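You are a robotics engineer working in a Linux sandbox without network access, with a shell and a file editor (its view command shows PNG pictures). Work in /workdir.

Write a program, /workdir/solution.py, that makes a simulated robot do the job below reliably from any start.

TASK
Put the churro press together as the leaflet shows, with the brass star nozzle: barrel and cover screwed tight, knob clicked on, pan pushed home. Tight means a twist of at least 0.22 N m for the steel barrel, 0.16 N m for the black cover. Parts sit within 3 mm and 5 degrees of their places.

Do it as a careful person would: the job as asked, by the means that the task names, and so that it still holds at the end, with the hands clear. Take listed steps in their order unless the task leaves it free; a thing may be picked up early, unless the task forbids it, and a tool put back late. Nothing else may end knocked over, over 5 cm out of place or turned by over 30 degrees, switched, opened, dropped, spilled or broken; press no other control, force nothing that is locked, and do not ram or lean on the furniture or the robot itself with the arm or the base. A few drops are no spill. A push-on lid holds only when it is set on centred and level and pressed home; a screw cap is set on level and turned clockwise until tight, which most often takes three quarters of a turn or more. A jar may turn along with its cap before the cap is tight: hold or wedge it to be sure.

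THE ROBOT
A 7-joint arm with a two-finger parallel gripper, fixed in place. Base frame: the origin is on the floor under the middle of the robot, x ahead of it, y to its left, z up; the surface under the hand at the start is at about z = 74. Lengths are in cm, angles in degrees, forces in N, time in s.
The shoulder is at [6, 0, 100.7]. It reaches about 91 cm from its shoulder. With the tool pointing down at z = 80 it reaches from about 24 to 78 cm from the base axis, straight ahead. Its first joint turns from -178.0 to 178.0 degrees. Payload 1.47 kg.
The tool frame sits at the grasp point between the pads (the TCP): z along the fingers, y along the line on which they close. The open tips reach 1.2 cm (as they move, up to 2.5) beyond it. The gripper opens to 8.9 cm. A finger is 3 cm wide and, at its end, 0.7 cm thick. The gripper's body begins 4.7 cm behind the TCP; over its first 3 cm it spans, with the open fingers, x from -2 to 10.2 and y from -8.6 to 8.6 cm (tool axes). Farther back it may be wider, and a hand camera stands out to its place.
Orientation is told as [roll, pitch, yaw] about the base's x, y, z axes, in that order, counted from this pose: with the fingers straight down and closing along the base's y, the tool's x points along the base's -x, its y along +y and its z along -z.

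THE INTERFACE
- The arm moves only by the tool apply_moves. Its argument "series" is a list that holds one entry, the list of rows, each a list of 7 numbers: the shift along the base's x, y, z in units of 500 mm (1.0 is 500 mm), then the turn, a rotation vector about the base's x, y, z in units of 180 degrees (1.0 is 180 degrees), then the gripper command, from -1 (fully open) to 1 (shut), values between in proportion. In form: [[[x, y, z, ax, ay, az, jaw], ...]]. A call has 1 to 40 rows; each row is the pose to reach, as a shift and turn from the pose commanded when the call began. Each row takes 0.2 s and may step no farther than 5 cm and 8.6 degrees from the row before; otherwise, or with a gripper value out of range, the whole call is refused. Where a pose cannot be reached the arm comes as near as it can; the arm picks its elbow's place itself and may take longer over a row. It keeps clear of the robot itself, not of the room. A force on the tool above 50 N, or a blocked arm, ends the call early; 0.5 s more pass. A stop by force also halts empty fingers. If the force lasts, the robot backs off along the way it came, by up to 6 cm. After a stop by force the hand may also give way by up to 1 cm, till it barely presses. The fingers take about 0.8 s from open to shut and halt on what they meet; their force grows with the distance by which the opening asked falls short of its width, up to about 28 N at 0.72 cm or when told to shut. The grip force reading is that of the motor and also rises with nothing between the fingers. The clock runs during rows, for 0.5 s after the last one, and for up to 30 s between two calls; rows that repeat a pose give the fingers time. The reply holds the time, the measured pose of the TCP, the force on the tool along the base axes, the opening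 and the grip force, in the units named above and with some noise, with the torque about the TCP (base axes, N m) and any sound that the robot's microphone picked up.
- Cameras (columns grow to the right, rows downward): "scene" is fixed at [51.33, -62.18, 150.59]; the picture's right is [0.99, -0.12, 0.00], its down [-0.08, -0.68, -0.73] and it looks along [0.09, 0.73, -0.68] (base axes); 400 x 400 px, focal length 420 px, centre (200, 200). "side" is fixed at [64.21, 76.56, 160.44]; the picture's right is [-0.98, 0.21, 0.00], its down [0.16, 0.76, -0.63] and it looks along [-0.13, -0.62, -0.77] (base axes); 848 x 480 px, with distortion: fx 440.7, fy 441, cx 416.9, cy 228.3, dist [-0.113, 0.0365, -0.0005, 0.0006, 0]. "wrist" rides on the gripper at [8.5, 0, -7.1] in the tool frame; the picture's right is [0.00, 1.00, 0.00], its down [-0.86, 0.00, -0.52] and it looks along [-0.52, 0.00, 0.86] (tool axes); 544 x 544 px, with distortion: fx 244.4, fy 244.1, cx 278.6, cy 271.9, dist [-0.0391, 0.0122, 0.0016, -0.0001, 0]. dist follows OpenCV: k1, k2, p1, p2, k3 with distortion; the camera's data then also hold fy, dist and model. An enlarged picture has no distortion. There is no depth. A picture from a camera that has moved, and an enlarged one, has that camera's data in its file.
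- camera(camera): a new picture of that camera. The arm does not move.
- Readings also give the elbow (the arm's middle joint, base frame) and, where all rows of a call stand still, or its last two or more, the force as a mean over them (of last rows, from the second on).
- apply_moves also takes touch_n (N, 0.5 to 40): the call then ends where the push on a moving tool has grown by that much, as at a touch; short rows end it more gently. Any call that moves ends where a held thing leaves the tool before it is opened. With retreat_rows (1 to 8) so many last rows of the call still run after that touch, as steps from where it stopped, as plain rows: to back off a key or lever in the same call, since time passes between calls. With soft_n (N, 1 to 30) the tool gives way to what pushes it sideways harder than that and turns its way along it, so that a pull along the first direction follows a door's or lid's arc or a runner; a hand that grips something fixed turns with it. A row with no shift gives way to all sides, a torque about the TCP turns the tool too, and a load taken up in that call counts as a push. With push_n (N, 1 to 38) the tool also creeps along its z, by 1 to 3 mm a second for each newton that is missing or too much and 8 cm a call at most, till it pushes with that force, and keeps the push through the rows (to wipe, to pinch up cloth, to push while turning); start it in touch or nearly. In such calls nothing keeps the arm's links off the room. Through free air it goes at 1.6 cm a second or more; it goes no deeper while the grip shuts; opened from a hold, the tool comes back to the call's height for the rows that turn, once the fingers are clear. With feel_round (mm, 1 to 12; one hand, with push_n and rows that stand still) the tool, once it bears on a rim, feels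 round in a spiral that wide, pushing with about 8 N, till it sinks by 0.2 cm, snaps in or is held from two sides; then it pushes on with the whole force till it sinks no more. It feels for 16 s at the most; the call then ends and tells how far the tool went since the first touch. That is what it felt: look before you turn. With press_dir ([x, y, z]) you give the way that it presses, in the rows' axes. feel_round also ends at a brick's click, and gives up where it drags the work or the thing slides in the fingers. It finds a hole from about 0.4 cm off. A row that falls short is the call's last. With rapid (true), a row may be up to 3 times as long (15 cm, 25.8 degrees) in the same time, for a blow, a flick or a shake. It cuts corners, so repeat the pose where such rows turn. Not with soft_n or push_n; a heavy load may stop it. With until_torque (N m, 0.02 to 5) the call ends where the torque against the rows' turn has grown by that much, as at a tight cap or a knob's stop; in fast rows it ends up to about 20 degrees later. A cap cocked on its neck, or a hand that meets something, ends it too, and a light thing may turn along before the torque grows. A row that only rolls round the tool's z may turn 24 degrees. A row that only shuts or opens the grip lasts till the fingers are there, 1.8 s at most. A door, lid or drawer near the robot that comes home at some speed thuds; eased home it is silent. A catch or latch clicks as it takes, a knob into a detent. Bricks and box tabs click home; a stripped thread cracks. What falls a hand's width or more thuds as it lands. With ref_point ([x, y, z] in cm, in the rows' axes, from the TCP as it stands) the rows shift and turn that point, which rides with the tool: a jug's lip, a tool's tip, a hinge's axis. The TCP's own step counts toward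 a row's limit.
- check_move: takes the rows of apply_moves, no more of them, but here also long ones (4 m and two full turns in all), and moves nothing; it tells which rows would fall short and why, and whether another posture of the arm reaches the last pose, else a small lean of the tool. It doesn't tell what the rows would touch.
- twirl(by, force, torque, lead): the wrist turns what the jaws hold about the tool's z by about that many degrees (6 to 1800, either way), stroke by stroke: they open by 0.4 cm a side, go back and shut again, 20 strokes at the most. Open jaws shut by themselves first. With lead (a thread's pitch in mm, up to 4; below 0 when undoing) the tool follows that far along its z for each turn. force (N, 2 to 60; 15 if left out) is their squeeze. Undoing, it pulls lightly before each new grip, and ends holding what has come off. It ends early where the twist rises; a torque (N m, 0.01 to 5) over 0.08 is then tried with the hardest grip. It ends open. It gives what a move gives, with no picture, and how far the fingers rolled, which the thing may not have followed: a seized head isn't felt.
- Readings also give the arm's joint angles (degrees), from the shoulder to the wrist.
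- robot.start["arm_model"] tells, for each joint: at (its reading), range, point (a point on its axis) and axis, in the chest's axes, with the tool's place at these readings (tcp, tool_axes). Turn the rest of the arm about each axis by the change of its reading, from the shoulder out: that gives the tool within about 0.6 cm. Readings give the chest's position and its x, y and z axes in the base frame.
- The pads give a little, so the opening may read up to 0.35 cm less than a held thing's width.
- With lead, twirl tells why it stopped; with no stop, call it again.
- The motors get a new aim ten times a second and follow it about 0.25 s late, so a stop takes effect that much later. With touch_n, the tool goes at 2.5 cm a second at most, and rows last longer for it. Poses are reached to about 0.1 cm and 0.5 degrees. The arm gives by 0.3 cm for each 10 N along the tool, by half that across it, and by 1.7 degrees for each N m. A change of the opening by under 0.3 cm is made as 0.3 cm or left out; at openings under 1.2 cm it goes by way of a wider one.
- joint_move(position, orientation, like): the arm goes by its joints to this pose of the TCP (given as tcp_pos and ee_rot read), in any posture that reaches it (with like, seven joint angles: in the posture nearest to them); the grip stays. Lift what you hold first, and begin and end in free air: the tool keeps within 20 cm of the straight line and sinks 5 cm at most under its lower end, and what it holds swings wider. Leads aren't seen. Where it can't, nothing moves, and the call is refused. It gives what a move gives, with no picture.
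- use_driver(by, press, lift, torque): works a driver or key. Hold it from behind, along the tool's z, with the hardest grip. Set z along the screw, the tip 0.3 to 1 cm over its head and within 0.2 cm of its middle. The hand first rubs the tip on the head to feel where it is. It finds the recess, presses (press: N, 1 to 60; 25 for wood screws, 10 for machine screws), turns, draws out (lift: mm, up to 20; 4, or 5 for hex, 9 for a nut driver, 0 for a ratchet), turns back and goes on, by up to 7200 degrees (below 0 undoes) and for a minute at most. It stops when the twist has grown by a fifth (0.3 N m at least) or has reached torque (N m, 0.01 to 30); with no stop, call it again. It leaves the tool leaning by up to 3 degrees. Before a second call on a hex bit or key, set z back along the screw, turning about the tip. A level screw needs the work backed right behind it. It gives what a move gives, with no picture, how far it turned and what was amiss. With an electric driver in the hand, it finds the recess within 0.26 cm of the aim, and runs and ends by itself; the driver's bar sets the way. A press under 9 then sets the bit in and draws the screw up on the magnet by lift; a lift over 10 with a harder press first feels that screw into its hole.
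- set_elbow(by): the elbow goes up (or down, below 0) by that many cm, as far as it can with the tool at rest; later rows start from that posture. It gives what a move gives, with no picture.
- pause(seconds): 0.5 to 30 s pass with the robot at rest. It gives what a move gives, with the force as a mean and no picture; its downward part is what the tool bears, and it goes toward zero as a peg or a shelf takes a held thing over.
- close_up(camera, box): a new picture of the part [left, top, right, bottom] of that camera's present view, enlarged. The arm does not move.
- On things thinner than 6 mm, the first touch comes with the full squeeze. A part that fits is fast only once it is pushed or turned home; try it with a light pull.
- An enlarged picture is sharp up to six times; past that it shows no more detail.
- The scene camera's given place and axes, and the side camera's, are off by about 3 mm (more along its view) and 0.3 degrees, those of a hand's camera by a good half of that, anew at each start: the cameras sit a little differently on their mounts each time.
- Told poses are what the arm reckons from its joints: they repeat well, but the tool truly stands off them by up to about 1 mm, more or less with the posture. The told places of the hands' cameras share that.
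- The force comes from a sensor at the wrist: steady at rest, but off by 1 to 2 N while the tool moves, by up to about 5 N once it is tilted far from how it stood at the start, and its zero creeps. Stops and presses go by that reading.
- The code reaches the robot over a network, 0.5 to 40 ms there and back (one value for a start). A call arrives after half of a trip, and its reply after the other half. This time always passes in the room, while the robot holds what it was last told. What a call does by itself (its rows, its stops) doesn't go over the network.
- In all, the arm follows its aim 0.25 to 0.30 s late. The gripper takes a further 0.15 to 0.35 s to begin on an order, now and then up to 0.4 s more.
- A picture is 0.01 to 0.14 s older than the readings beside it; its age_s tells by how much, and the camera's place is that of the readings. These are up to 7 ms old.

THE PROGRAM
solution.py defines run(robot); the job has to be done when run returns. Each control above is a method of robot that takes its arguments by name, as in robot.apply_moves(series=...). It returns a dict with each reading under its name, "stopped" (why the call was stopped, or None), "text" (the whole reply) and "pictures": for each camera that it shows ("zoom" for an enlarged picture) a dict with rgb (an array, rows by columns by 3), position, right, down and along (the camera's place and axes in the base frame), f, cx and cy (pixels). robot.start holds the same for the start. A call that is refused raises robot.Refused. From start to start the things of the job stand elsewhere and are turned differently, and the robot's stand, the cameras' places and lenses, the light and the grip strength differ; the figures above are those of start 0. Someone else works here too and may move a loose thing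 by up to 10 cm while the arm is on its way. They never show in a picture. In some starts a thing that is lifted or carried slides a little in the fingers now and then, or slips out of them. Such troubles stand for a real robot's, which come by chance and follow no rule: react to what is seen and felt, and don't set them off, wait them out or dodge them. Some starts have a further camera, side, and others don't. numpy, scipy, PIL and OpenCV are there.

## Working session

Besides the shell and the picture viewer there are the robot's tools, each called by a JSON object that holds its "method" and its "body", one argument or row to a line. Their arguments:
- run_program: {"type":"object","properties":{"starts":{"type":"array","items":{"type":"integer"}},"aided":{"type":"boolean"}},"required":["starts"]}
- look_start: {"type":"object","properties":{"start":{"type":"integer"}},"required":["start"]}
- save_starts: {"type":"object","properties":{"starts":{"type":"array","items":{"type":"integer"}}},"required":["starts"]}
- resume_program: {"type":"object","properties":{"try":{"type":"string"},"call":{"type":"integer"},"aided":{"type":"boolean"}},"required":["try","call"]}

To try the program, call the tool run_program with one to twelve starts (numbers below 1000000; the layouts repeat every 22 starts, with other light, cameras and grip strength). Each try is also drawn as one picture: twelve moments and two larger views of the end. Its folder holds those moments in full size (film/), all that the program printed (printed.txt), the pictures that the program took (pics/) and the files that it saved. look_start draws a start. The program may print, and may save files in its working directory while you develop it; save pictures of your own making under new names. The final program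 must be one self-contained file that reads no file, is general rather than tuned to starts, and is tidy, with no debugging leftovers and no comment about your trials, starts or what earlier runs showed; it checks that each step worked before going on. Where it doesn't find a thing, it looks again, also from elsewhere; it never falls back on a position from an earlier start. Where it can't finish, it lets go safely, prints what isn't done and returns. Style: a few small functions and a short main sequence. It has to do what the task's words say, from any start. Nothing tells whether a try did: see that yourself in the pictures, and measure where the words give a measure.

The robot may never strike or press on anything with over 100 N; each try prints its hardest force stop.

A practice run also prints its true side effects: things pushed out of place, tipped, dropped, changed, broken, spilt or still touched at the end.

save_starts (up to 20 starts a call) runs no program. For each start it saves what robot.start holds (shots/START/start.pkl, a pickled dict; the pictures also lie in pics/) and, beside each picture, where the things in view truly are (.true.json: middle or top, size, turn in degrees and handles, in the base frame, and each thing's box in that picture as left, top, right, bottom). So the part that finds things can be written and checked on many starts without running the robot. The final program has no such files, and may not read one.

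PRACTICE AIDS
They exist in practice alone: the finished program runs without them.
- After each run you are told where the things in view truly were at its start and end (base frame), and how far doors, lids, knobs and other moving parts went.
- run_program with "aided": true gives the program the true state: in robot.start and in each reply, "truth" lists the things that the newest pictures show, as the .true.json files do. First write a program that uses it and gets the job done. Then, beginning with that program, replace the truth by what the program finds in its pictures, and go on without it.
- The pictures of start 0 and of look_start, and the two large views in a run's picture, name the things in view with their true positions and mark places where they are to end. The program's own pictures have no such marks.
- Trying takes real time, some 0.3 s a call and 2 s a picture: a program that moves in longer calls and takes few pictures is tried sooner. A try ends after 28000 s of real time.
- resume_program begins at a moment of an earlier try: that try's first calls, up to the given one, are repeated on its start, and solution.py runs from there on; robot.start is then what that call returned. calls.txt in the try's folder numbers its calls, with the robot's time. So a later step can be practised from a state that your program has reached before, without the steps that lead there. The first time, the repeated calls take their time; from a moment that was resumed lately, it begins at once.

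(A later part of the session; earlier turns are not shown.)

```bash
cd /workdir && wc -l src/*.py && cat build.sh && cat src/a_geometry.py src/b_things.py src/c_arm.py
```

```text
  231 src/a_geometry.py
   75 src/b_things.py
  169 src/c_arm.py
  232 src/d_vision.py
  165 src/e_scene.py
  161 src/f_plan.py
  167 src/g_moves.py
  124 src/h_hands.py
  150 src/i_steps.py
 1474 total
#!/bin/bash
# build.sh [extra files]: joins the modules into solution.py
python3 - "$@" <<'PY'
import sys,glob
parts=[open(f).read().strip('\n') for f in sorted(glob.glob('/workdir/src/*.py'))]
open('/workdir/core.py','w').write('\n\n\n'.join(parts)+'\n')
parts+=[open(f).read().strip('\n') for f in sys.argv[1:]]
open('/workdir/solution.py','w').write('\n\n\n'.join(parts)+'\n')
PY
"""Assemble the churro press: nozzle, gasket, barrel, plunger, cover, palm disc, knob, pan.

Every thing is found by fitting its shape to the wrist camera's pictures. Lengths are in cm,
angles in degrees, forces in N; a pose is a 4 x 4 matrix in the robot's base frame.
"""
import copy
import itertools
from dataclasses import dataclass
from functools import cache, cached_property

import cv2
import numpy as np
from numpy.lib.stride_tricks import sliding_window_view
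from scipy.ndimage import gaussian_filter1d
from scipy.spatial.transform import Rotation

TABLE = 74.0
X, Y, UP = np.eye(3)
STILL = np.zeros(6)


class Setback(Exception):
    """A step did not work out; looking again and repeating it may help."""


# ---------------------------------------------------------------- geometry

def shift(x=0.0, y=0.0, z=0.0):
    pose = np.eye(4)
    pose[:3, 3] = x, y, z
    return pose


def turn(axis, degrees=1.0):
    pose = np.eye(4)
    pose[:3, :3] = cv2.Rodrigues(np.radians(degrees) * np.asarray(axis, float))[0]
    return pose


def inverse(pose):
    return np.linalg.inv(pose)


def carry(pose, points):
    return np.asarray(points, float) @ pose[:3, :3].T + pose[:3, 3]


def unit(vectors):
    return vectors / (np.linalg.norm(vectors, axis=-1, keepdims=True) + 1e-12)


def turn_between(start, end):
    """Rotation vector, in degrees, that takes one pose's axes to the other's."""
    return Rotation.from_matrix(end[:3, :3] @ start[:3, :3].T).as_rotvec(degrees=True)


def distance(a, b):
    return np.linalg.norm(a[:3, 3] - b[:3, 3])


def tilt(pose):
    return np.degrees(np.arccos(np.clip(pose[2, 2], -1, 1)))


def heading(vector):
    return np.degrees(np.arctan2(vector[1], vector[0]))


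def about(point, motion):
    return shift(*point) @ motion @ shift(*-np.asarray(point))


def best(guesses):
    """The one with the highest score of some (score, pose)."""
    return max(guesses, key=lambda guess: guess[0], default=(0.0, None))


def box(x, y, z):
    """A block, as (middle, half sizes, radius of rounding), from its three ranges."""
    low, high = np.sort([x, y, z], axis=1).T
    return [*(low + high) / 2, *(high - low) / 2, 0.0]


def drum(radius, low, high, core=(0.0, 0.0)):
    return [0.0, 0.0, (low + high) / 2, *core, (high - low) / 2, radius]


def skin(blocks, spacing):
    """Points spread over the surface of some blocks."""
    points = []
    for block in np.array(blocks):
        half = block[3:6] + [block[6], block[6], 0]
        axes = [np.linspace(-h, h, 2 + int(2 * h / spacing)) for h in half]
        grid = np.stack(np.meshgrid(*axes), -1).reshape(-1, 3)
        grid = grid[(np.abs(grid) > half - 1e-6).any(1)]
        core = np.clip(grid[:, :2], -block[3:5], block[3:5])
        out = grid[:, :2] - core
        grid[:, :2] = core + unit(out) * np.minimum(np.hypot(*out.T), block[6])[:, None]
        points.append(grid + block[:3])
    return np.vstack(points)


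class Solids:
    """Blocks placed in the room, to keep clear of and to tell what they hide."""

    def __init__(self, placed):
        poses = np.array([pose for pose, blocks in placed for _ in blocks])
        self.blocks = np.vstack([blocks for _, blocks in placed])
        self.axes = poses[:, :3, :3]
        self.middles = poses[:, :3, 3] + np.einsum("bij,bj->bi", self.axes, self.blocks[:, :3])

    def distances(self, points, which=slice(None)):
        local = np.abs((points[None] - self.middles[which, None]) @ self.axes[which])
        x, y, z = np.moveaxis(local - self.blocks[which, None, 3:6], -1, 0)
        side = np.hypot(np.maximum(x, 0), np.maximum(y, 0)) + np.minimum(np.maximum(x, y), 0)
        side -= self.blocks[which, 6:]
        return np.hypot(np.maximum(side, 0), np.maximum(z, 0)) + np.minimum(np.maximum(side, z), 0)

    def distance(self, points):
        return self.distances(points).min(0)

    def room(self, points, enough=4.0):
        """The least distance to any of some points, as far as it is not more than enough."""
        middle = points.mean(0, keepdims=True)
        near = self.distances(middle)[:, 0] < np.linalg.norm(points - middle, axis=1).max() + enough
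        return self.distances(points, near).min(initial=enough)

    def hide(self, points, eye):
        length = np.linalg.norm(eye - points, axis=1)
        way = (eye - points) / length[:, None]
        gone = np.full(len(points), 0.3)
        hidden = np.zeros(len(points), bool)
        for _ in range(30):
            live = np.flatnonzero(~hidden & (gone < length - 2.5))
            if not len(live):
                break
            free = self.distance(points[live] + gone[live, None] * way[live])
            hidden[live] = free < -0.02
            gone[live] += np.maximum(free, 0.25)
        return hidden


class Shape:
    """An outline (radius, height) swept round an upright axis, or round a core rectangle.

    The blocks are a coarser form of it, the leans are the ways in which it can lie on a level surface.
    Where creases are listed, just those corners of the outline are looked for.
    """

    CELL = 0.02

    def __init__(self, outline, blocks, tone, leans=(0,), core=(0.0, 0.0), creases=()):
        self.outline, self.core, self.creases = np.array(outline, float), np.array(core), creases
        self.blocks, self.tone, self.leans = blocks, tone, leans
        self.round = not any(core)
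        self.radius, self.height = self.outline.max(0)
        self.middle = np.array([0, 0, self.height / 2])
        self.span = np.hypot(np.linalg.norm(core) + self.radius, self.height / 2)
        self.spacing = min(self.span / 12, 0.4)
        self.skin = skin(blocks, 0.9)
        self.sides = np.roll(self.outline, -1, axis=0) - self.outline
        self.corners = [(*self.ring(*self.outline[i], self.spacing), unit(self.sides[i - 1]), unit(self.sides[i]))
                        for i in creases or np.flatnonzero(self.outline[:, 0])]
        self.faces = np.vstack([self.ring(*corner + step * side, 3 * self.spacing)[0]
                                for corner, side in zip(self.outline, self.sides)
                                for step in self.steps(side, 3 * self.spacing)])
        section = np.zeros((int(self.height / self.CELL) + 6, int(self.radius / self.CELL) + 4), np.uint8)
        cv2.fillPoly(section, [np.int32(self.outline / self.CELL + [0.5, 2.5])], 1)
        self.section = cv2.erode(section, np.ones((3, 3), np.uint8)) > 0

    @staticmethod
    def steps(side, spacing):
        count = 1 + int(np.hypot(*side) / spacing)
        return (np.arange(count)[:, None] + 0.5) / count

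    def ring(self, radius, height, spacing):
        """Points and directions along the level ring through a point of the outline."""
        angles = np.linspace(0, 2 * np.pi, 4 * (1 + int(1.57 * radius / spacing)), endpoint=False) + 0.01
        out = np.c_[np.cos(angles), np.sin(angles)]
        flat, along = [radius * out + np.sign(out) * self.core], [out[:, ::-1] * [-1, 1]]
        for axis, sign in itertools.product((0, 1), (-1, 1)):
            run = np.arange(-self.core[axis], self.core[axis], spacing)
            side = np.c_[run, np.full(len(run), sign * (self.core[1 - axis] + radius))]
            flat.append(side[:, ::1 - 2 * axis])
            along.append(np.tile(np.eye(2)[axis], (len(run), 1)))
        flat, along = np.vstack(flat), np.vstack(along)
        return np.c_[flat, np.full(len(flat), height)], np.c_[along, np.zeros(len(flat))]

    def rims(self, eye):
        """Points and directions round the outline's corners; a blunt corner shows only against what lies behind it."""
        for points, along, before, after in self.corners:
            if before @ after > 0.56 and not self.creases:
                out = along[:, [1, 0, 2]] * [1, -1, 0]
                first, second = (((dz * out - dr * UP) * (eye - points)).sum(1) > 0 for dr, dz in (before, after))
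                points, along = points[first != second], along[first != second]
            yield points, along

    def flanks(self, eye):
        """Points and directions along the lines where a round surface turns away from the eye."""
        for (r, z), (dr, dz) in zip(self.outline, self.sides):
            cosine = (r + dr * (eye[2] - z) / dz) / (np.hypot(*eye[:2]) + 1e-9) if dz > 0 else 2
            if self.round and abs(cosine) < 1:
                steps = self.steps((dr, dz), self.spacing)
                for angle in np.arctan2(eye[1], eye[0]) + np.arccos(cosine) * np.array([-1, 1]):
                    out = np.array([np.cos(angle), np.sin(angle), 0])
                    along = dr * out + dz * UP
                    yield r * out + z * UP + steps * along, np.tile(unit(along), (len(steps), 1))

    def shows(self, points, eye):
        """Which points of the surface the shape itself does not hide from the eye."""
        rays = points[:, None] + np.linspace(0.35, (2 * self.span) ** 0.5, 56)[:, None] ** 2 * unit(eye - points)[:, None]
        radii = np.hypot(*(np.maximum(np.abs(rays[..., i]) - self.core[i], 0) for i in (0, 1)))
        rows = np.clip(np.int32(rays[..., 2] / self.CELL + 2.5), 0, self.section.shape[0] - 1)
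        columns = np.minimum(np.int32(radii / self.CELL + 0.5), self.section.shape[1] - 1)
        return ~self.section[rows, columns].any(1)

    def edges(self, eye):
        """The edges that an eye, given in the shape's own frame, can see."""
        points, along = (np.vstack(part) for part in zip(*self.rims(eye), *self.flanks(eye)))
        seen = self.shows(points, eye)
        return points[seen], along[seen]

    def lowest(self, pose):
        radii, heights = self.outline.T
        x, y, z = pose[2, :3]
        return pose[2, 3] + (heights * z - radii * np.hypot(x, y)).min() - self.core @ np.abs([x, y])

    def resting(self, x, y, level, lean=0.0, yaw=0.0):
        """The pose with the middle over (x, y) and the lowest point on the given level."""
        pose = turn(UP, yaw) @ turn(Y, lean) @ shift(*-self.middle)
        return shift(x, y, level - self.lowest(pose)) @ pose
# ---------------------------------------------------------------- the things

# Tones: middle and spread of log(red / green), log(blue / green), log(brightness), all against the table's.
BRASS = (0.4, -1.2, -0.4), (0.3, 0.5, 2.0)
WOOD = (0.4, -0.58, -0.1), (0.13, 0.2, 0.7)
ORANGE = (0.85, -0.56, -0.4), (0.45, 0.32, 1.1)
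RED = (1.1, -0.15, -0.5), (0.55, 0.25, 1.0)
BLACK = (0.13, -0.08, -1.3), (0.25, 0.25, 0.7)
GREY = (0.15, -0.12, 0.0), (0.12, 0.13, 1.2)
PAPER = (0.21, -0.2, 0.0), (0.09, 0.1, 0.7)
BARE = (0.0, 0.0, 0.0), (0.12, 0.1, 0.6)

SHAPES = {
    "nozzle": Shape([(0, 0), (0.85, 0), (1.25, 2.24), (2.145, 2.22), (2.147, 3.18), (1.252, 3.2), (0, 1.2)],
                    [drum(1.1, 0, 2.2), drum(2.15, 2.2, 3.2)], BRASS, (0, 59, 180)),
    "gasket": Shape([(2.205, 0.01), (2.597, 0.02), (2.595, 0.98), (2.202, 1.0)], [drum(2.6, 0, 1)], ORANGE, (0, 90)),
    "barrel": Shape([(2.7, 0), (2.97, 0.03), (2.95, 2.55), (2.5, 2.56), (2.5, 9.47), (2.15, 9.5), (2.15, 2.2), (2.7, 2.2)],
                    [drum(3.0, 0, 2.6), drum(2.5, 2.6, 9.5)], GREY, (0, 94, 180)),
    "plunger": Shape([(0, 0), (2.1, 0.04), (2.1, 1.27), (0.7, 1.28), (0.7, 10.37), (0.4, 10.45), (0.4, 13.0), (0, 13.1)],
                     [drum(2.1, 0, 1.3), drum(0.7, 1.3, 10.4), drum(0.4, 10.4, 13.1)], GREY, (0, 98)),
    "cover": Shape([(2.55, 0), (2.89, 0.06), (2.89, 1.67), (0.76, 1.7), (0.76, 1.1), (2.55, 1.1)],
                   [drum(2.9, 0, 1.7)], BLACK, (0, 90, 180)),
    "disc": Shape([(0.45, 0), (2.7, 0.07), (2.7, 1.36), (0.45, 1.4)], [drum(2.7, 0, 1.4)], WOOD, (0, 90)),
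    "knob": Shape([(0, 1.2), (0.42, 1.2), (0.42, 0), (1.093, 0.07), (1.093, 1.66), (0.686, 2.2), (0, 2.2)],
                  [drum(1.1, 0, 2.2)], RED, (0, 90, 180)),
    "pan": Shape([(0, 0), (0.61, 0.05), (0.71, 1.75), (0.6, 1.78), (0.37, 0.16), (0, 0.15)],
                 [drum(0.7, 0, 1.8, (4.56, 2.0))], GREY, (0, 180), (4.56, 1.95)),
    "nozzle block": Shape([(0, 0), (0.1, 0.02), (0.1, 2.58), (0, 2.6)], [drum(0.1, 0, 3.7, (6.9, 2.7))], WOOD, (0,), (6.9, 2.7)),
}

# The stand's frame: on the table under the boss, with x the way in which the pan goes in.
PLATE_TOP, PLATE_MIDDLE, BOSS_TOP = 0.6, -4.1, 7.39
PLATE = Shape([(0, 0), (0.1, 0.02), (0.1, 0.55), (0, PLATE_TOP)], [drum(0.1, 0, PLATE_TOP, (8.9, 6.9))], RED, (0,), (8.9, 6.9))
BOSS = Shape([(1.32, 0), (2.6, 0.05), (2.58, 1.08), (1.32, 1.1)], [drum(2.65, 0, 1.1)], GREY)
BORE = Shape([(1.327, 0), (2.0, 0), (1.327, 0.001)], [drum(1.6, 0, 0.001)], GREY, creases=(2,))
MOUTH = Shape([(2.15, 0), (2.4, 0), (2.15, 0.001)], [drum(2.3, 0, 0.001)], GREY, creases=(2,))
PIN = Shape([(0, 0.5), (0.7, 0.5), (0.7, 0.9), (0.6, 1.0), (0.4, 1.0), (0.4, 3.6), (0.275, 3.7), (0, 3.7)],
            [drum(0.7, 0.5, 1.0), drum(0.4, 1.0, 3.7)], GREY, creases=(2, 3, 5, 6))
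STAND = [box((-3.3, 3.3), (-5, 5), (5.4, 6.2)), drum(2.65, 6.2, BOSS_TOP), box((3.2, 3.7), (-2.9, 2.9), (0, 2.2)),
         *[box((-1.8, 1.8), (3.8 * side, 5 * side), (0, 5.4)) for side in (-1, 1)],
         *[box((-3, 3), (2.83 * side, 3.3 * side), (0, 1.2)) for side in (-1, 1)]]

LEAFLET_WIDTH, LEAFLET_LEAN = 42, 28
LEAFLET = [box((0, 10), (-22, 22), (0, 31))]
FURNITURE = [(shift(z=TABLE), [box((-200, 200), (-200, 200), (-50, 0))])]


@dataclass(frozen=True)
class Part:
    width: float  # between the pads
    grips: tuple  # points by which it may be taken
    mate: tuple  # what it is lined up with: name, shape and height over that thing's foot
    entry: float  # height of its foot over the table where it meets the press
    seat: float  # the same once it is set on
    home: float  # the same once it is pressed or screwed down
    twist: float = 0.0  # N m with which it is screwed down
    leans: range = range(-170, 181, 10)  # of the tool against the part's axis
    rolls: tuple = (0,)  # by which the tool may be askew to it
    halfway: tuple = ()  # leans in which it is let go when it has to be turned over


PARTS = {
    "nozzle": Part(4.3, ((0, 0, 2.8), (0, 0, 2.4)), ("stand", BORE, BOSS_TOP), BOSS_TOP, 5.19, 5.19, halfway=(80,)),
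    "gasket": Part(0.97, ((0, 2.1, 0.95), (0, -2.1, 0.95)), ("nozzle", SHAPES["nozzle"], 0), 8.4, 8.05, BOSS_TOP,
                   leans=(0,), rolls=(0, -8, 8, -16, 16)),
    "barrel": Part(5.0, ((0, 0, 7.3), (0, 0, 6.3)), ("gasket", SHAPES["gasket"], 0), 8.4, 6.9, 6.35, twist=0.3),
    "plunger": Part(1.4, ((0, 0, 9.4), (0, 0, 5.0)), ("barrel", MOUTH, 9.5), 15.85, 8.4, 8.4),
    "cover": Part(5.8, ((0, 0, 1.1), (0, 0, 0.6)), ("barrel", MOUTH, 9.5), 21.5, 15.35, 14.75, twist=0.22),
    "disc": Part(5.4, ((0, 0, 0.85),), ("plunger", PIN, 9.4), 21.5, 18.9, 18.9),
    "knob": Part(2.2, ((0, 0, 0.85),), ("plunger", PIN, 9.4), 21.5, 20.45, 20.35, halfway=(95,)),
    "pan": Part(5.4, tuple((x, 0, z) for z in (1.1, 0.6) for x in (-3.2, 3.2, 0)), (), *[PLATE_TOP] * 3,
                rolls=(0, -8, 8), halfway=(70,)),
}
PAN_HOME, PAN_RUN = -2.0, 7.2
THREAD_PITCH = 0.2
# ---------------------------------------------------------------- the arm

FULL_GAP = 8.88
PAD = 1.55
FINGERS_DOWN = turn(Y, 180)
CAMERA = np.array([8.5, 0.0, -7.1])
CAMERA_LEAN = 31.3


def tip_reach(gap):
    """How far the finger tips stand beyond the TCP at an opening."""
    return np.sqrt(5.5 ** 2 - (gap / 2 - 0.9) ** 2) - 2.97


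def finger_blocks(gap):
    tip, blocks = tip_reach(gap), []
    elbow = np.interp(gap, [0, 5.3, FULL_GAP], [5.3, 7.5, 8.7])
    for side in (-1, 1):
        blocks += [box((-PAD, PAD), (side * gap / 2, side * (gap / 2 + 0.7)), (tip - 4.1, tip)),
                   box((-0.9, 0.9), (side * (gap / 2 + 0.7), side * (gap / 2 + 1.4)), (tip - 5.5, tip - 0.9)),
                   box((-0.9, 0.9), (side * (gap / 2 + 1.4), side * (gap / 2 + 3.0)), (-7.0, tip - 4.4)),
                   box((-0.8, 0.8), (side * (gap / 2 + 3.0), side * elbow), (-8.5, tip - 5.9))]
    return blocks


PALM = [box((-2.3, 2.3), (-5.2, 5.2), (-8.0, -4.7)), box((-3.7, 3.7), (-5.2, 5.2), (-18.0, -8.0)),
        box((-5.7, -3.2), (-1.8, 1.8), (-12.2, -8.2))]
CAMERA_BODY = [box((8.0, 11.3), (-1.3, 1.3), (-10.4, -6.8)), box((3.7, 8.0), (-0.5, 0.5), (-13.0, -9.0))]
HAND_SKIN = np.vstack([skin(PALM + CAMERA_BODY, 1.1), (0, 0, -4.7)])


@cache
def finger_skin(gap):
    return skin(finger_blocks(gap), 0.8)


def tool_axes(yaw, lean=0.0):
    """Fingers down, the camera out along the yaw, and the finger tips swung that way by the lean."""
    return turn(UP, yaw + 180) @ turn(Y, lean) @ FINGERS_DOWN


class Kinematics:
    """Postures of the arm with the elbow up, and the room that its links take."""

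    def __init__(self, start):
        model, chest = start["arm_model"], np.array(start["chest position"])
        self.zero = np.array(model["at"])
        self.limits = (np.array(model["range"]) + [4, -4]).T
        self.points, self.axes = np.array(model["point"]) + chest, unit(np.array(model["axis"]))
        self.tool = shift(*(model["tcp"] + chest))
        self.tool[:3, :3] = Rotation.from_matrix(np.transpose(model["tool_axes"])).as_matrix()
        self.shoulder, _, _, elbow, _, wrist, flange = self.points
        self.length = np.linalg.norm(elbow - self.shoulder) + np.linalg.norm(wrist - elbow)
        x, y, self.wrist_back = carry(inverse(self.tool), wrist)
        self.wrist_aside = np.hypot(x, y)

    def forward(self, joints):
        rotation, origin, points, axes = np.eye(3), np.zeros(3), [], []
        for angle, point, axis in zip(np.radians(joints - self.zero), self.points, self.axes):
            points.append(rotation @ point + origin)
            axes.append(rotation @ axis)
            rotation = rotation @ cv2.Rodrigues(angle * axis)[0]
            origin = points[-1] - rotation @ point
        moved = shift(*origin)
        moved[:3, :3] = rotation
        return moved @ self.tool, np.array(points), np.array(axes)

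    def slack(self, pose):
        """How much reach is left at a pose of the tool, or at each of many."""
        x, y, z = np.einsum("...ij,...i->j...", pose[..., :3, :3], self.shoulder - pose[..., :3, 3])
        return self.length - np.hypot(np.hypot(x, y) - self.wrist_aside, z - self.wrist_back)

    def solve(self, pose, joints=None):
        if self.slack(pose) < 0.25:
            return None
        if joints is None:
            bearing = heading(carry(pose, self.wrist_back * UP) - self.shoulder)
            camera_side = heading(np.cross(pose[:3, 1], -UP))
            joints = np.array([bearing, 30, 0, 95, 0, 55, (bearing - camera_side + 180) % 360 - 180])
        for _ in range(30):
            at, points, axes = self.forward(joints)
            error = np.r_[pose[:3, 3] - at[:3, 3], 20 * np.radians(turn_between(at, pose))]
            if np.linalg.norm(error) < 0.03:
                return joints
            jacobian = np.vstack([np.cross(axes, at[:3, 3] - points).T, 20 * axes.T]) * [1, 1, 0.3, 1, 1, 1, 1]
            step = jacobian.T @ np.linalg.solve(jacobian @ jacobian.T + 0.3 * np.eye(6), error)
            step = np.degrees(step) * [1, 1, 0.3, 1, 1, 1, 1]
            joints = np.clip(joints + step / max(1, np.abs(step).max() / 25), *self.limits)
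        return None

    def links(self, joints):
        """The tool's pose, and balls that cover the wrist and the forearm."""
        pose, points, axes = self.forward(joints)
        wrist, ahead, aside = points[5], axes[4], axes[5]
        offsets = [(0, 0), (0, -4), (-6, -5), (-12, -3), (-18, 0), (-25, 0)]
        balls = [wrist + a * ahead + b * aside for a, b in offsets]
        return pose, np.vstack([balls, points[3], carry(pose, [[0, 0, -20], [0, 0, -25]])])


class Arm:
    """The robot's controls, in terms of poses."""

    def __init__(self, robot):
        self.robot, self.reading = robot, robot.start
        self.kinematics = Kinematics(robot.start)
        self.jaw, self.clicked = -1.0, False
        picture = robot.start["pictures"]["wrist"]
        self.lens = View.of(picture, np.zeros(3))
        self.picture_size = len(picture["rgb"])
        self.first_pose, self.distortion = self.pose, picture["dist"][:2]

    @property
    def pose(self):
        pose = shift(*self.reading["tcp_pos"])
        pose[:3, :3] = Rotation.from_euler("xyz", self.reading["ee_rot"], degrees=True).as_matrix()
        return pose @ FINGERS_DOWN

    @property
    def gap(self):
        return self.reading["finger_gap"]

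    @property
    def joints(self):
        return np.array(self.reading["joint angles"])

    def wrist_pixels(self, points):
        """Where points fall in the wrist camera's plain, distorted picture."""
        flat = self.lens.project(carry(self.first_pose @ inverse(self.pose), points)) - self.lens.centre
        square = np.minimum(np.square(flat / self.lens.focal).sum(1, keepdims=True), 2)
        return self.lens.centre + flat * (1 + self.distortion[0] * square + self.distortion[1] * square ** 2)

    def ask(self, control, **arguments):
        try:
            return getattr(self.robot, control)(**arguments)
        except self.robot.Refused as refusal:
            raise Setback(f"{control} was refused: {refusal}") from None

    def call(self, control, **arguments):
        self.reading = self.ask(control, **arguments)
        self.clicked |= any(sound in self.reading["text"] for sound in ("snap", "click"))
        return self.reading

    def rows(self, steps, **options):
        """Run rows of (shift, turn); tells whether the call ran to its end."""
        rows = [[*(np.array(s[:3]) / 50).tolist(), *(np.array(s[3:]) / 180).tolist(), self.jaw] for s in steps]
        return not self.call("apply_moves", series=[rows], **options)["stopped"]

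    def slide(self, goal, pace=2.0, **options):
        """Go straight to a pose, by so many cm a row; tells whether nothing stopped the arm."""
        way = np.r_[goal[:3, 3] - self.pose[:3, 3], turn_between(self.pose, goal)]
        count = int(min(38, 1 + max(np.linalg.norm(way[:3]) / pace, np.linalg.norm(way[3:]) / 6)))
        return self.rows([way * min(1, i / count) for i in range(1, count + 2)], **options)

    def swing(self, joints):
        """Go to a posture by the joints, through free air, in stages short enough to be foreseen."""
        stages = 1 + int((np.abs(joints - self.joints) / [70, 30, 40, 30, 40, 40, 120]).max())
        for stage in np.linspace(self.joints, joints, stages + 1)[1:]:
            pose = self.kinematics.forward(stage)[0] @ inverse(FINGERS_DOWN)
            angles = Rotation.from_matrix(pose[:3, :3]).as_euler("xyz", degrees=True)
            self.call("joint_move", position=pose[:3, 3].tolist(), orientation=angles.tolist(), like=stage.tolist())
            if self.reading["stopped"]:
                raise Setback(f"the arm was stopped on its way: {self.reading['stopped']}")

    def grip(self, gap):
        self.jaw = float(np.clip(1 - 2 * gap / FULL_GAP, -1, 1))
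        self.rows([STILL] * 3)

    def push_down(self, force, rows, **options):
        self.rows([STILL] * rows, push_n=force, press_dir=[0, 0, -1], **options)
```

```bash
cd /workdir && cat src/d_vision.py src/e_scene.py
```

```text
# ---------------------------------------------------------------- pictures

# How far a pose may be off: shifts and turns.
LEVEL = (0.5, 0.5, 0.001, 0.01, 0.01, 10)
RESTING = (0.5, 0.5, 0.1, 0.01, 0.01, 10)
ASKEW = (0.5, 0.5, 0.3, 8, 8, 10)
FREE = (0.5, 0.5, 0.5, 0.01, 0.01, 0.01)
IN_HAND = (0.3, 0.1, 0.3, 2, 4, 1)


class View:
    """A picture without distortion, with the camera's true place."""

    def __init__(self, image, camera, focal, centre, white):
        self.image, self.camera, self.focal, self.centre, self.white = image, camera, focal, centre, white
        self.eye, self.size, self.tones = camera[:3, 3], np.array(image.shape[1::-1]), {}

    @classmethod
    def of(cls, picture, mount_error, white=None):
        image, focal = picture["rgb"].astype(np.float32), picture["f"]
        centre = np.array([picture["cx"], picture["cy"]]) - 0.5
        if picture.get("dist") is not None:
            lens = np.array([[focal, 0, centre[0]], [0, picture["fy"], centre[1]], [0, 0, 1]])
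            plain = np.array([[focal, 0, centre[0]], [0, focal, centre[1]], [0, 0, 1]])
            image = cv2.undistort(image, lens, np.array(picture["dist"]), None, plain)
        camera = shift(*picture["position"])
        camera[:3, :3] = Rotation.from_matrix(np.c_[picture["right"], picture["down"], picture["along"]]).as_matrix()
        return cls(image, camera @ shift(*mount_error), focal, centre, white)

    def project(self, points):
        local = (points - self.eye) @ self.camera[:3, :3]
        return self.centre + self.focal * local[..., :2] / np.maximum(local[..., 2:], 0.1)

    def on_level(self, pixels, level):
        flat = (np.asarray(pixels) - self.centre) / self.focal
        rays = flat @ self.camera[:3, :2].T + self.camera[:3, 2]
        return self.eye + rays * (level - self.eye[2]) / np.minimum(rays[..., 2:], -0.01)

    def scale_at(self, point):
        """Pixels to the cm."""
        return self.focal / max((point - self.eye) @ self.camera[:3, 2], 1.0)

    def holds(self, pixels):
        return ((pixels > 2) & (pixels < self.size - 3)).all(-1)

    def reduced(self, point, scale):
        """The picture at no more than about so many pixels to the cm at a point."""
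        factor = scale / self.scale_at(point)
        if factor > 0.8:
            return self
        image = cv2.resize(self.image, None, fx=factor, fy=factor, interpolation=cv2.INTER_AREA)
        return View(image, self.camera, self.focal * factor, (self.centre + 0.5) * factor - 0.5, self.white)

    @cached_property
    def colours(self):
        red, green, blue = np.moveaxis(np.log(cv2.GaussianBlur(self.image, (0, 0), 0.7) + 4), -1, 0)
        return np.stack([red - green, blue - green, (red + green + blue) / 3], -1)

    def likeness(self, tone):
        if tone not in self.tones:
            self.tones[tone] = np.exp(-0.5 * np.square(np.square((self.colours - self.white - tone[0]) / tone[1])).sum(-1))
        return self.tones[tone]

    def covered(self, placed):
        """Mask of the pixels that some placed blocks fill."""
        mask = np.zeros(self.size[::-1], np.uint8)
        for pose, blocks in placed:
            for block in blocks:
                points = carry(pose, skin([block], 0.4 * max(block[3:])))
                points = points[(points - self.eye) @ self.camera[:3, 2] > 1]
                if len(points) > 2:
                    cv2.fillConvexPoly(mask, cv2.convexHull(np.int32(self.project(points))), 1)
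        return cv2.dilate(mask, np.ones((5, 5), np.uint8)) > 0

    @cached_property
    def grain(self):
        """Edges as complex numbers: the angle is twice that of the gradient, the size nears 1 where it is clear."""
        logs = np.log(cv2.GaussianBlur(self.image, (0, 0), 0.7) + 15)
        slopes = (cv2.Sobel(logs, -1, 1, 0) + 1j * cv2.Sobel(logs, -1, 0, 1)) / 8
        return (slopes ** 2).mean(-1) / ((np.abs(slopes) ** 2).mean(-1) + 0.03 ** 2)

    def outline(self, shape, pose, solids=None):
        """A shape's edge points in view, their pixels, the normals there, and the share that is in view."""
        points, along = shape.edges(carry(inverse(pose), self.eye))
        placed = carry(pose, points)
        pixels = self.project(placed)
        normals = unit(self.project(carry(pose, points + 0.01 * along)) - pixels)[:, ::-1] * [1, -1]
        seen = self.holds(pixels)
        if solids:
            seen &= ~solids.hide(placed, self.eye)
        return points[seen], pixels[seen], normals[seen], seen.sum() / max(len(seen), 1)

    def nearest_edges(self, pixels, normals, reach):
        """How far along its normal the best edge lies from each pixel, and how clear it is."""
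        steps = np.arange(-reach - 2, reach + 2.1, 0.5)
        lines = pixels[:, None] + steps[:, None] * normals[:, None]
        sideways = normals[:, None, ::-1] * [1, -1]
        profiles = np.mean([cv2.remap(self.image, np.float32(lines + s * sideways), None, cv2.INTER_LINEAR,
                                      borderMode=cv2.BORDER_REPLICATE) for s in (-2, -1, 0, 1, 2)], 0)
        slopes = np.linalg.norm(gaussian_filter1d(profiles, 2, axis=1, order=1), axis=2)
        before, here, after = slopes[:, 3:-5], slopes[:, 4:-4], slopes[:, 5:-3]
        merit = np.sqrt(here) * np.exp(-(steps[4:-4] / reach) ** 2) * (here > before) * (here >= after)
        peak = np.arange(len(pixels)), merit.argmax(1)
        between = (after - before)[peak] / (np.abs(2 * here - before - after)[peak] + 1e-6)
        contrast = (merit[peak] > 0) * here[peak] / (0.006 * (profiles.mean((1, 2)) + 40))
        return steps[4:-4][peak[1]] + 0.25 * np.clip(between, -1, 1), contrast ** 2 / (1 + contrast ** 2)


def sum_over(field, pixels, weights, reach):
    """Weighted mean of a field at some pixels, for every shift of them within the reach."""
    windows = sliding_window_view(np.pad(field, reach), (2 * reach + 1,) * 2)
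    columns, rows = np.int32(pixels + 0.5).T
    return np.real(np.tensordot(weights, windows[rows, columns], 1)) / len(pixels)


def match(view, shape, pose, reach, solids=None):
    """Shift a pose, by up to the reach, to where edges and colour agree best; gives (score, pose).

    The shift is level, unless the camera looks almost level itself.
    """
    _, pixels, normals, share = view.outline(shape, pose, solids)
    faces = carry(pose, shape.faces[shape.shows(shape.faces, carry(inverse(pose), view.eye))])
    if solids:
        faces = faces[~solids.hide(faces, view.eye)]
    faces = view.project(faces)
    faces = faces[view.holds(faces)]
    if share < 0.3 or len(faces) < 3 or len(pixels) < 10:
        return 0.0, pose
    middle = carry(pose, shape.middle)
    reach = int(reach * view.scale_at(middle))
    edges = sum_over(view.grain, pixels, (normals @ [1, -1j]) ** 2, reach)
    scores = edges * (0.3 + 0.7 * sum_over(view.likeness(shape.tone), faces, np.ones(len(faces)), reach)) * min(1, share + 0.3)
    peak = np.array(np.unravel_index(scores.argmax(), scores.shape))[::-1] - reach
    if unit(view.eye - middle)[2] < 0.4:
        return scores.max(), shift(*view.camera[:3, :2] @ peak / view.scale_at(middle)) @ pose
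    return scores.max(), shift(*view.on_level(view.project(middle) + peak, middle[2]) - middle) @ pose


def refine(view, shape, pose, doubt, solids=None, reach=0.25, axes=np.eye(3)):
    """Fit a pose to the edges; doubt bounds its shift and turn along the axes. Gives (agreement, pose)."""
    middle, first = carry(pose, shape.middle), pose
    scale, change = view.scale_at(middle), np.zeros(6)

    def changed(by):
        return shift(*axes @ by[:3]) @ about(middle, turn(axes @ by[3:])) @ first

    for width in np.geomspace(max(reach * scale, 3), 2.5, 5):
        points, pixels, normals, share = view.outline(shape, pose, solids)
        if len(points) < 15:
            return 0.0, pose
        offsets, clear = view.nearest_edges(pixels, normals, round(width))
        targets = (pixels * normals).sum(1) + offsets

        def misses(by):
            return (view.project(carry(changed(by), points)) * normals).sum(1) - targets

        slopes = np.array([misses(change + step) - misses(change) for step in 0.01 * np.eye(6)]).T / 0.01
        for narrowing in (0.6, 0.4, 0.3, 0.3):
            miss = misses(change)
            weights = clear / (1 + (miss / (narrowing * width)) ** 2) ** 2 * 30 / len(points) / (0.3 * width) ** 2
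            normal = slopes.T * weights @ slopes + np.diag(1 / np.square(doubt))
            change = change - np.linalg.solve(normal, slopes.T @ (weights * miss) + change / np.square(doubt))
        pose = changed(change)
    return np.mean(clear * (np.abs(misses(change)) < max(1.2, 0.03 * scale))), pose


def likely_spots(view, shape, allowed, count):
    """Places where a shape's colour and edges gather."""
    size = 0.6 * shape.span * view.scale_at(view.on_level(view.centre, TABLE))
    tone = view.likeness(shape.tone) * allowed
    evidence = cv2.GaussianBlur(np.float32(tone), (0, 0), size / 2)
    evidence *= cv2.GaussianBlur(np.float32(np.abs(view.grain) * tone), (0, 0), size / 2)
    floor = max(0.002, 0.05 * evidence.max())
    for _ in range(count):
        _, peak, _, spot = cv2.minMaxLoc(evidence)
        if peak < floor:
            return
        cv2.circle(evidence, spot, int(2 * size), 0, -1)
        yield view.on_level(spot, TABLE + min(shape.height / 2, 2.5))


def ways_to_lie(shape):
    for lean in shape.leans:
        period = 360 if lean % 180 else 1 if shape.round else 180
        for yaw in range(0, period, 15 if shape.span > 4 else 30):
            yield lean, yaw


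def detect(view, shape, spot, level_at, solids, reach=1.0):
    """The best way in which a thing can be at rest near a spot; gives (score, pose)."""
    found = []
    guesses = [match(view, shape, shape.resting(*spot[:2], level_at(spot), *way), reach + 0.6 * shape.span)
               for way in ways_to_lie(shape)]
    for _, pose in sorted(guesses, key=lambda guess: -guess[0])[:4]:
        middle = carry(pose, shape.middle)
        settled = view.on_level(view.project(middle), middle[2] + level_at(middle) - shape.lowest(pose))
        pose = match(view, shape, shift(*settled - middle) @ pose, 1.0, solids)[1]
        pose = refine(view, shape, pose, LEVEL, solids, 0.6)[1]
        found.append((match(view, shape, pose, 0.15, solids)[0] * (1 if tilt(pose) < 5 else 0.9), pose))
    return best(found)


def table_colour(view):
    """The colour of the table in an overview: that of its bluer pixels."""
    colours = view.colours[:view.size[1] // 2].reshape(-1, 3)
    blueness = colours[:, 1] - colours[:, 0]
    return np.median(colours[blueness > np.percentile(blueness, 95) - 0.15], axis=0)


def table_corners(view):
    """The pixels at the corners of the stretch of table that an overview shows."""
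    bare = cv2.morphologyEx(np.uint8(view.likeness(BARE) > 0.5), cv2.MORPH_OPEN, np.ones((7, 7), np.uint8))
    patches = cv2.findContours(bare, cv2.RETR_EXTERNAL, cv2.CHAIN_APPROX_SIMPLE)[0]
    return cv2.convexHull(max(patches, key=cv2.contourArea))[:, 0] if patches else np.int32([view.centre])


def table_mask(view):
    return cv2.fillConvexPoly(np.zeros(view.size[::-1], np.uint8), table_corners(view), 1) > 0


def leaflet_foot(view):
    """The long straight border between table and paper; gives (score, pose of its middle)."""
    ahead, across = np.meshgrid(np.arange(65, 110, 0.25), np.arange(-60, 60, 0.5), indexing="ij")
    grid, found = np.stack([ahead, across, np.full_like(ahead, TABLE)], -1), []
    for yaw in range(-30, 31):
        turned = about((85, 0, 0), turn(UP, yaw))
        pixels = np.float32(view.project(carry(turned, grid)))
        bare, paper = (cv2.blur(cv2.remap(np.float32(view.likeness(tone)), pixels, None, cv2.INTER_LINEAR), (1, 4))
                       for tone in (BARE, PAPER))
        border = cv2.blur(np.roll(bare, 2, axis=0) * np.roll(paper, -2, axis=0), (2 * LEAFLET_WIDTH, 1))
        found.append((border.max(), turned @ shift(*grid[np.unravel_index(border.argmax(), border.shape)])))
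    return best(found)
# ---------------------------------------------------------------- what is where

OVERVIEWS = [(50, 32), (72, 7), (50, -18)]
MORE_OVERVIEWS = [(68, -25), (68, 38), (42, 5), (58, 10), (42, -30), (42, 45)]
FAINT, FAIR = 0.18, 0.28  # scores of a match
SURE = 0.45  # agreement of a fit


class Scene:
    """The things as last seen, and the looking that keeps them up to date."""

    def __init__(self, arm):
        self.arm = arm
        self.mount_error, self.white, self.view = np.zeros(3), None, None
        self.table = self.stand = self.leaflet = None
        self.loose, self.fitted = {}, {}
        self.held = self.in_hand = self.plan = None
        self.shunned = []

    def placed(self, but=()):
        """Every known thing that is not in the hand, as (pose, blocks)."""
        things = {**self.loose, **self.fitted}
        placed = [(pose, SHAPES[name].blocks) for name, pose in things.items() if name not in but]
        if self.stand is not None:
            pieces = {"stand": (self.stand, STAND), "plate": (self.stand @ shift(PLATE_MIDDLE), PLATE.blocks)}
            placed += [piece for name, piece in pieces.items() if name not in but]
        if self.leaflet is not None:
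            placed.append((self.leaflet, LEAFLET))
        return placed

    def hand(self):
        return [(self.arm.pose, PALM + finger_blocks(self.arm.gap))]

    def screens(self, but=()):
        """What may hide a thing from the camera."""
        held = [(self.arm.pose @ self.in_hand, SHAPES[self.held].blocks)] if self.held not in (None, *but) else []
        return Solids(self.hand() + held + self.placed(but))

    def level_at(self, point):
        if self.stand is not None:
            x, y, _ = carry(inverse(self.stand), point)
            if abs(x - PLATE_MIDDLE) < 9 and abs(y) < 7:
                return TABLE + PLATE_TOP
        return TABLE

    def doubt(self, name, pose):
        """The height of a thing that lies flat on the table or the plate is known."""
        return LEVEL if abs(SHAPES[name].lowest(pose) - self.level_at(carry(pose, SHAPES[name].middle))) < 0.03 else RESTING

    def inside_table(self, point):
        return cv2.pointPolygonTest(self.table, (float(point[0]), float(point[1])), True)

    def picture(self):
        picture = self.arm.ask("camera", camera="wrist")["pictures"]["wrist"]
        view = View.of(picture, self.mount_error, self.white)
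        if self.white is None:
            self.white = view.white = table_colour(view)
        return view

    def close_up(self, points, margin):
        """An enlarged picture that holds some points."""
        pixels = self.arm.wrist_pixels(np.vstack([points + margin * way for way in (X, -X, Y, -Y)]))
        size = self.arm.picture_size
        half = np.clip(np.ptp(pixels, axis=0).max() / 2, size / 12, size / 2)
        middle = np.clip((pixels.min(0) + pixels.max(0)) / 2, half, size - half)
        picture = self.arm.ask("close_up", camera="wrist", box=[int(value) for value in (*middle - half, *middle + half)])
        self.view = View.of(picture["pictures"]["zoom"], self.mount_error, self.white)
        return self.view

    def measure(self, name, shape, pose, doubt, reach=1.0, axes=np.eye(3)):
        """Fit a shape that is within the reach of a pose to a close-up; gives (agreement, pose)."""
        view, screens = self.close_up(carry(pose, shape.skin), reach), self.screens((name,))
        coarse = view.reduced(carry(pose, shape.middle), 40 / shape.span ** 0.5)
        matched = match(coarse, shape, pose, reach, screens)[1]
        guesses = refine(coarse, shape, matched, doubt, screens, 0.3, axes)[1], matched, pose
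        return best(refine(view, shape, guess, doubt, screens, 0.1, axes) for guess in guesses)

    def inspect(self, name, pose):
        """Tell from a close-up how a thing lies near a pose; gives (score, pose)."""
        shape, screens = SHAPES[name], self.screens((name,))
        view = self.close_up(carry(pose, shape.skin), 2.5)
        coarse = view.reduced(carry(pose, shape.middle), 30 / shape.span ** 0.5)
        if shape.lowest(pose) > TABLE + 3:
            pose = match(coarse, shape, pose, 1.0, screens)[1]
        else:
            pose = detect(coarse, shape, carry(pose, shape.middle), self.level_at, screens)[1]
        flat = refine(view, shape, pose, self.doubt(name, pose), screens, 0.2)
        askew = refine(view, shape, refine(coarse, shape, pose, ASKEW, screens, 0.6)[1], ASKEW, screens, 0.2)
        agreement, pose = askew if askew[0] > flat[0] + 0.15 and shape.lowest(askew[1]) > TABLE - 0.2 else flat
        return agreement * match(coarse, shape, pose, 0.2, screens)[0] * self.has_room(name, pose), pose

    def has_room(self, name, pose):
        """Whether a thing could lie in a pose: up on the press, or neither in nor on top of another thing."""
        points = carry(pose, SHAPES[name].skin)
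        points[:, 2] = SHAPES[name].lowest(pose) + 0.9
        others = Solids(FURNITURE + self.placed((name,)))
        return points[0, 2] > TABLE + 4 or np.mean(others.distance(points) < -0.05) < 0.3

    def search(self, view, name, on_stand=False):
        """Guesses, as (score, pose), of where a thing lies in an overview, away from the known things."""
        shape, but = SHAPES[name], (name, "stand", "plate") if on_stand else (name,)
        allowed = table_mask(view) & ~view.covered(view.hand + self.placed(but))
        screens = Solids(view.hand + self.placed((name,)))
        guesses = [detect(view, shape, spot, self.level_at, screens) for spot in likely_spots(view, shape, allowed, 4)]
        return sorted((guess for guess in guesses if self.has_room(name, guess[1])), key=lambda guess: -guess[0])[:2]

    def take_stock(self, views, names):
        """Find things in some overviews; the surest claims its place first."""
        guesses = {name: self.best_guess(views, name) for name in names}
        while guesses:
            name = max(guesses, key=lambda key: guesses[key][0])
            score, pose = guesses.pop(name)
            if score < FAIR:
                return
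            self.loose[name] = pose
            taken = Solids([(pose, SHAPES[name].blocks)])
            for other, (_, guess) in guesses.items():
                if guess is not None and taken.distance(carry(guess, SHAPES[other].skin)).min() < 0:
                    guesses[other] = self.best_guess(views, other)

    def best_guess(self, views, name):
        guesses = [pose for view in views for _, pose in self.search(view, name)]
        return best((self.support(views, name, pose) or 0.0, pose) for pose in guesses)

    def support(self, views, name, pose):
        """How well the overviews that show a pose bear it out; None if none shows it."""
        shape, scores = SHAPES[name], []
        for view in views:
            screens = Solids(view.hand + self.placed((name,)))
            if view.outline(shape, pose, screens)[3] > 0.6:
                scores.append(match(view, shape, pose, 0.6, screens)[0])
        return np.mean(scores) if scores else None

    def refresh(self, view):
        """Look for the things that are missing, or that an overview does not show where they were."""
        doubted = {name: pose for name, pose in self.loose.items() if (self.support([view], name, pose) or 1) < FAINT}
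        self.loose = {name: pose for name, pose in self.loose.items() if name not in doubted}
        self.take_stock([view], [name for name in SHAPES if name not in (*self.loose, *self.fitted)])
        self.loose = doubted | self.loose

    def overview(self):
        view = self.picture()
        view.hand = self.hand()
        return view

    def find_table(self, views):
        corners = np.vstack([view.on_level(table_corners(view), TABLE)[:, :2] for view in views])
        self.table = cv2.convexHull(np.float32(corners))

    def find_stand(self, views):
        found = []
        for view in views:
            screens = Solids(view.hand)
            for spot in likely_spots(view, PLATE, table_mask(view), 2):
                score, plate = detect(view, PLATE, spot, lambda _: TABLE, screens)
                for yaw in (0, 180):
                    stand = shift(*plate[:2, 3], TABLE) @ turn(UP, heading(plate[:, 0]) + yaw) @ shift(-PLATE_MIDDLE)
                    found.append((score * match(view, BOSS, stand @ shift(z=BOSS_TOP - BOSS.height), 0.8, screens)[0], stand))
        score, stand = best(found)
        self.stand = stand if score > FAIR ** 2 else None
        return self.stand is not None

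    def find_leaflet(self, views):
        score, foot = best(leaflet_foot(view) for view in views)
        self.leaflet = foot @ turn(Y, LEAFLET_LEAN) if score > 0.15 else None
```

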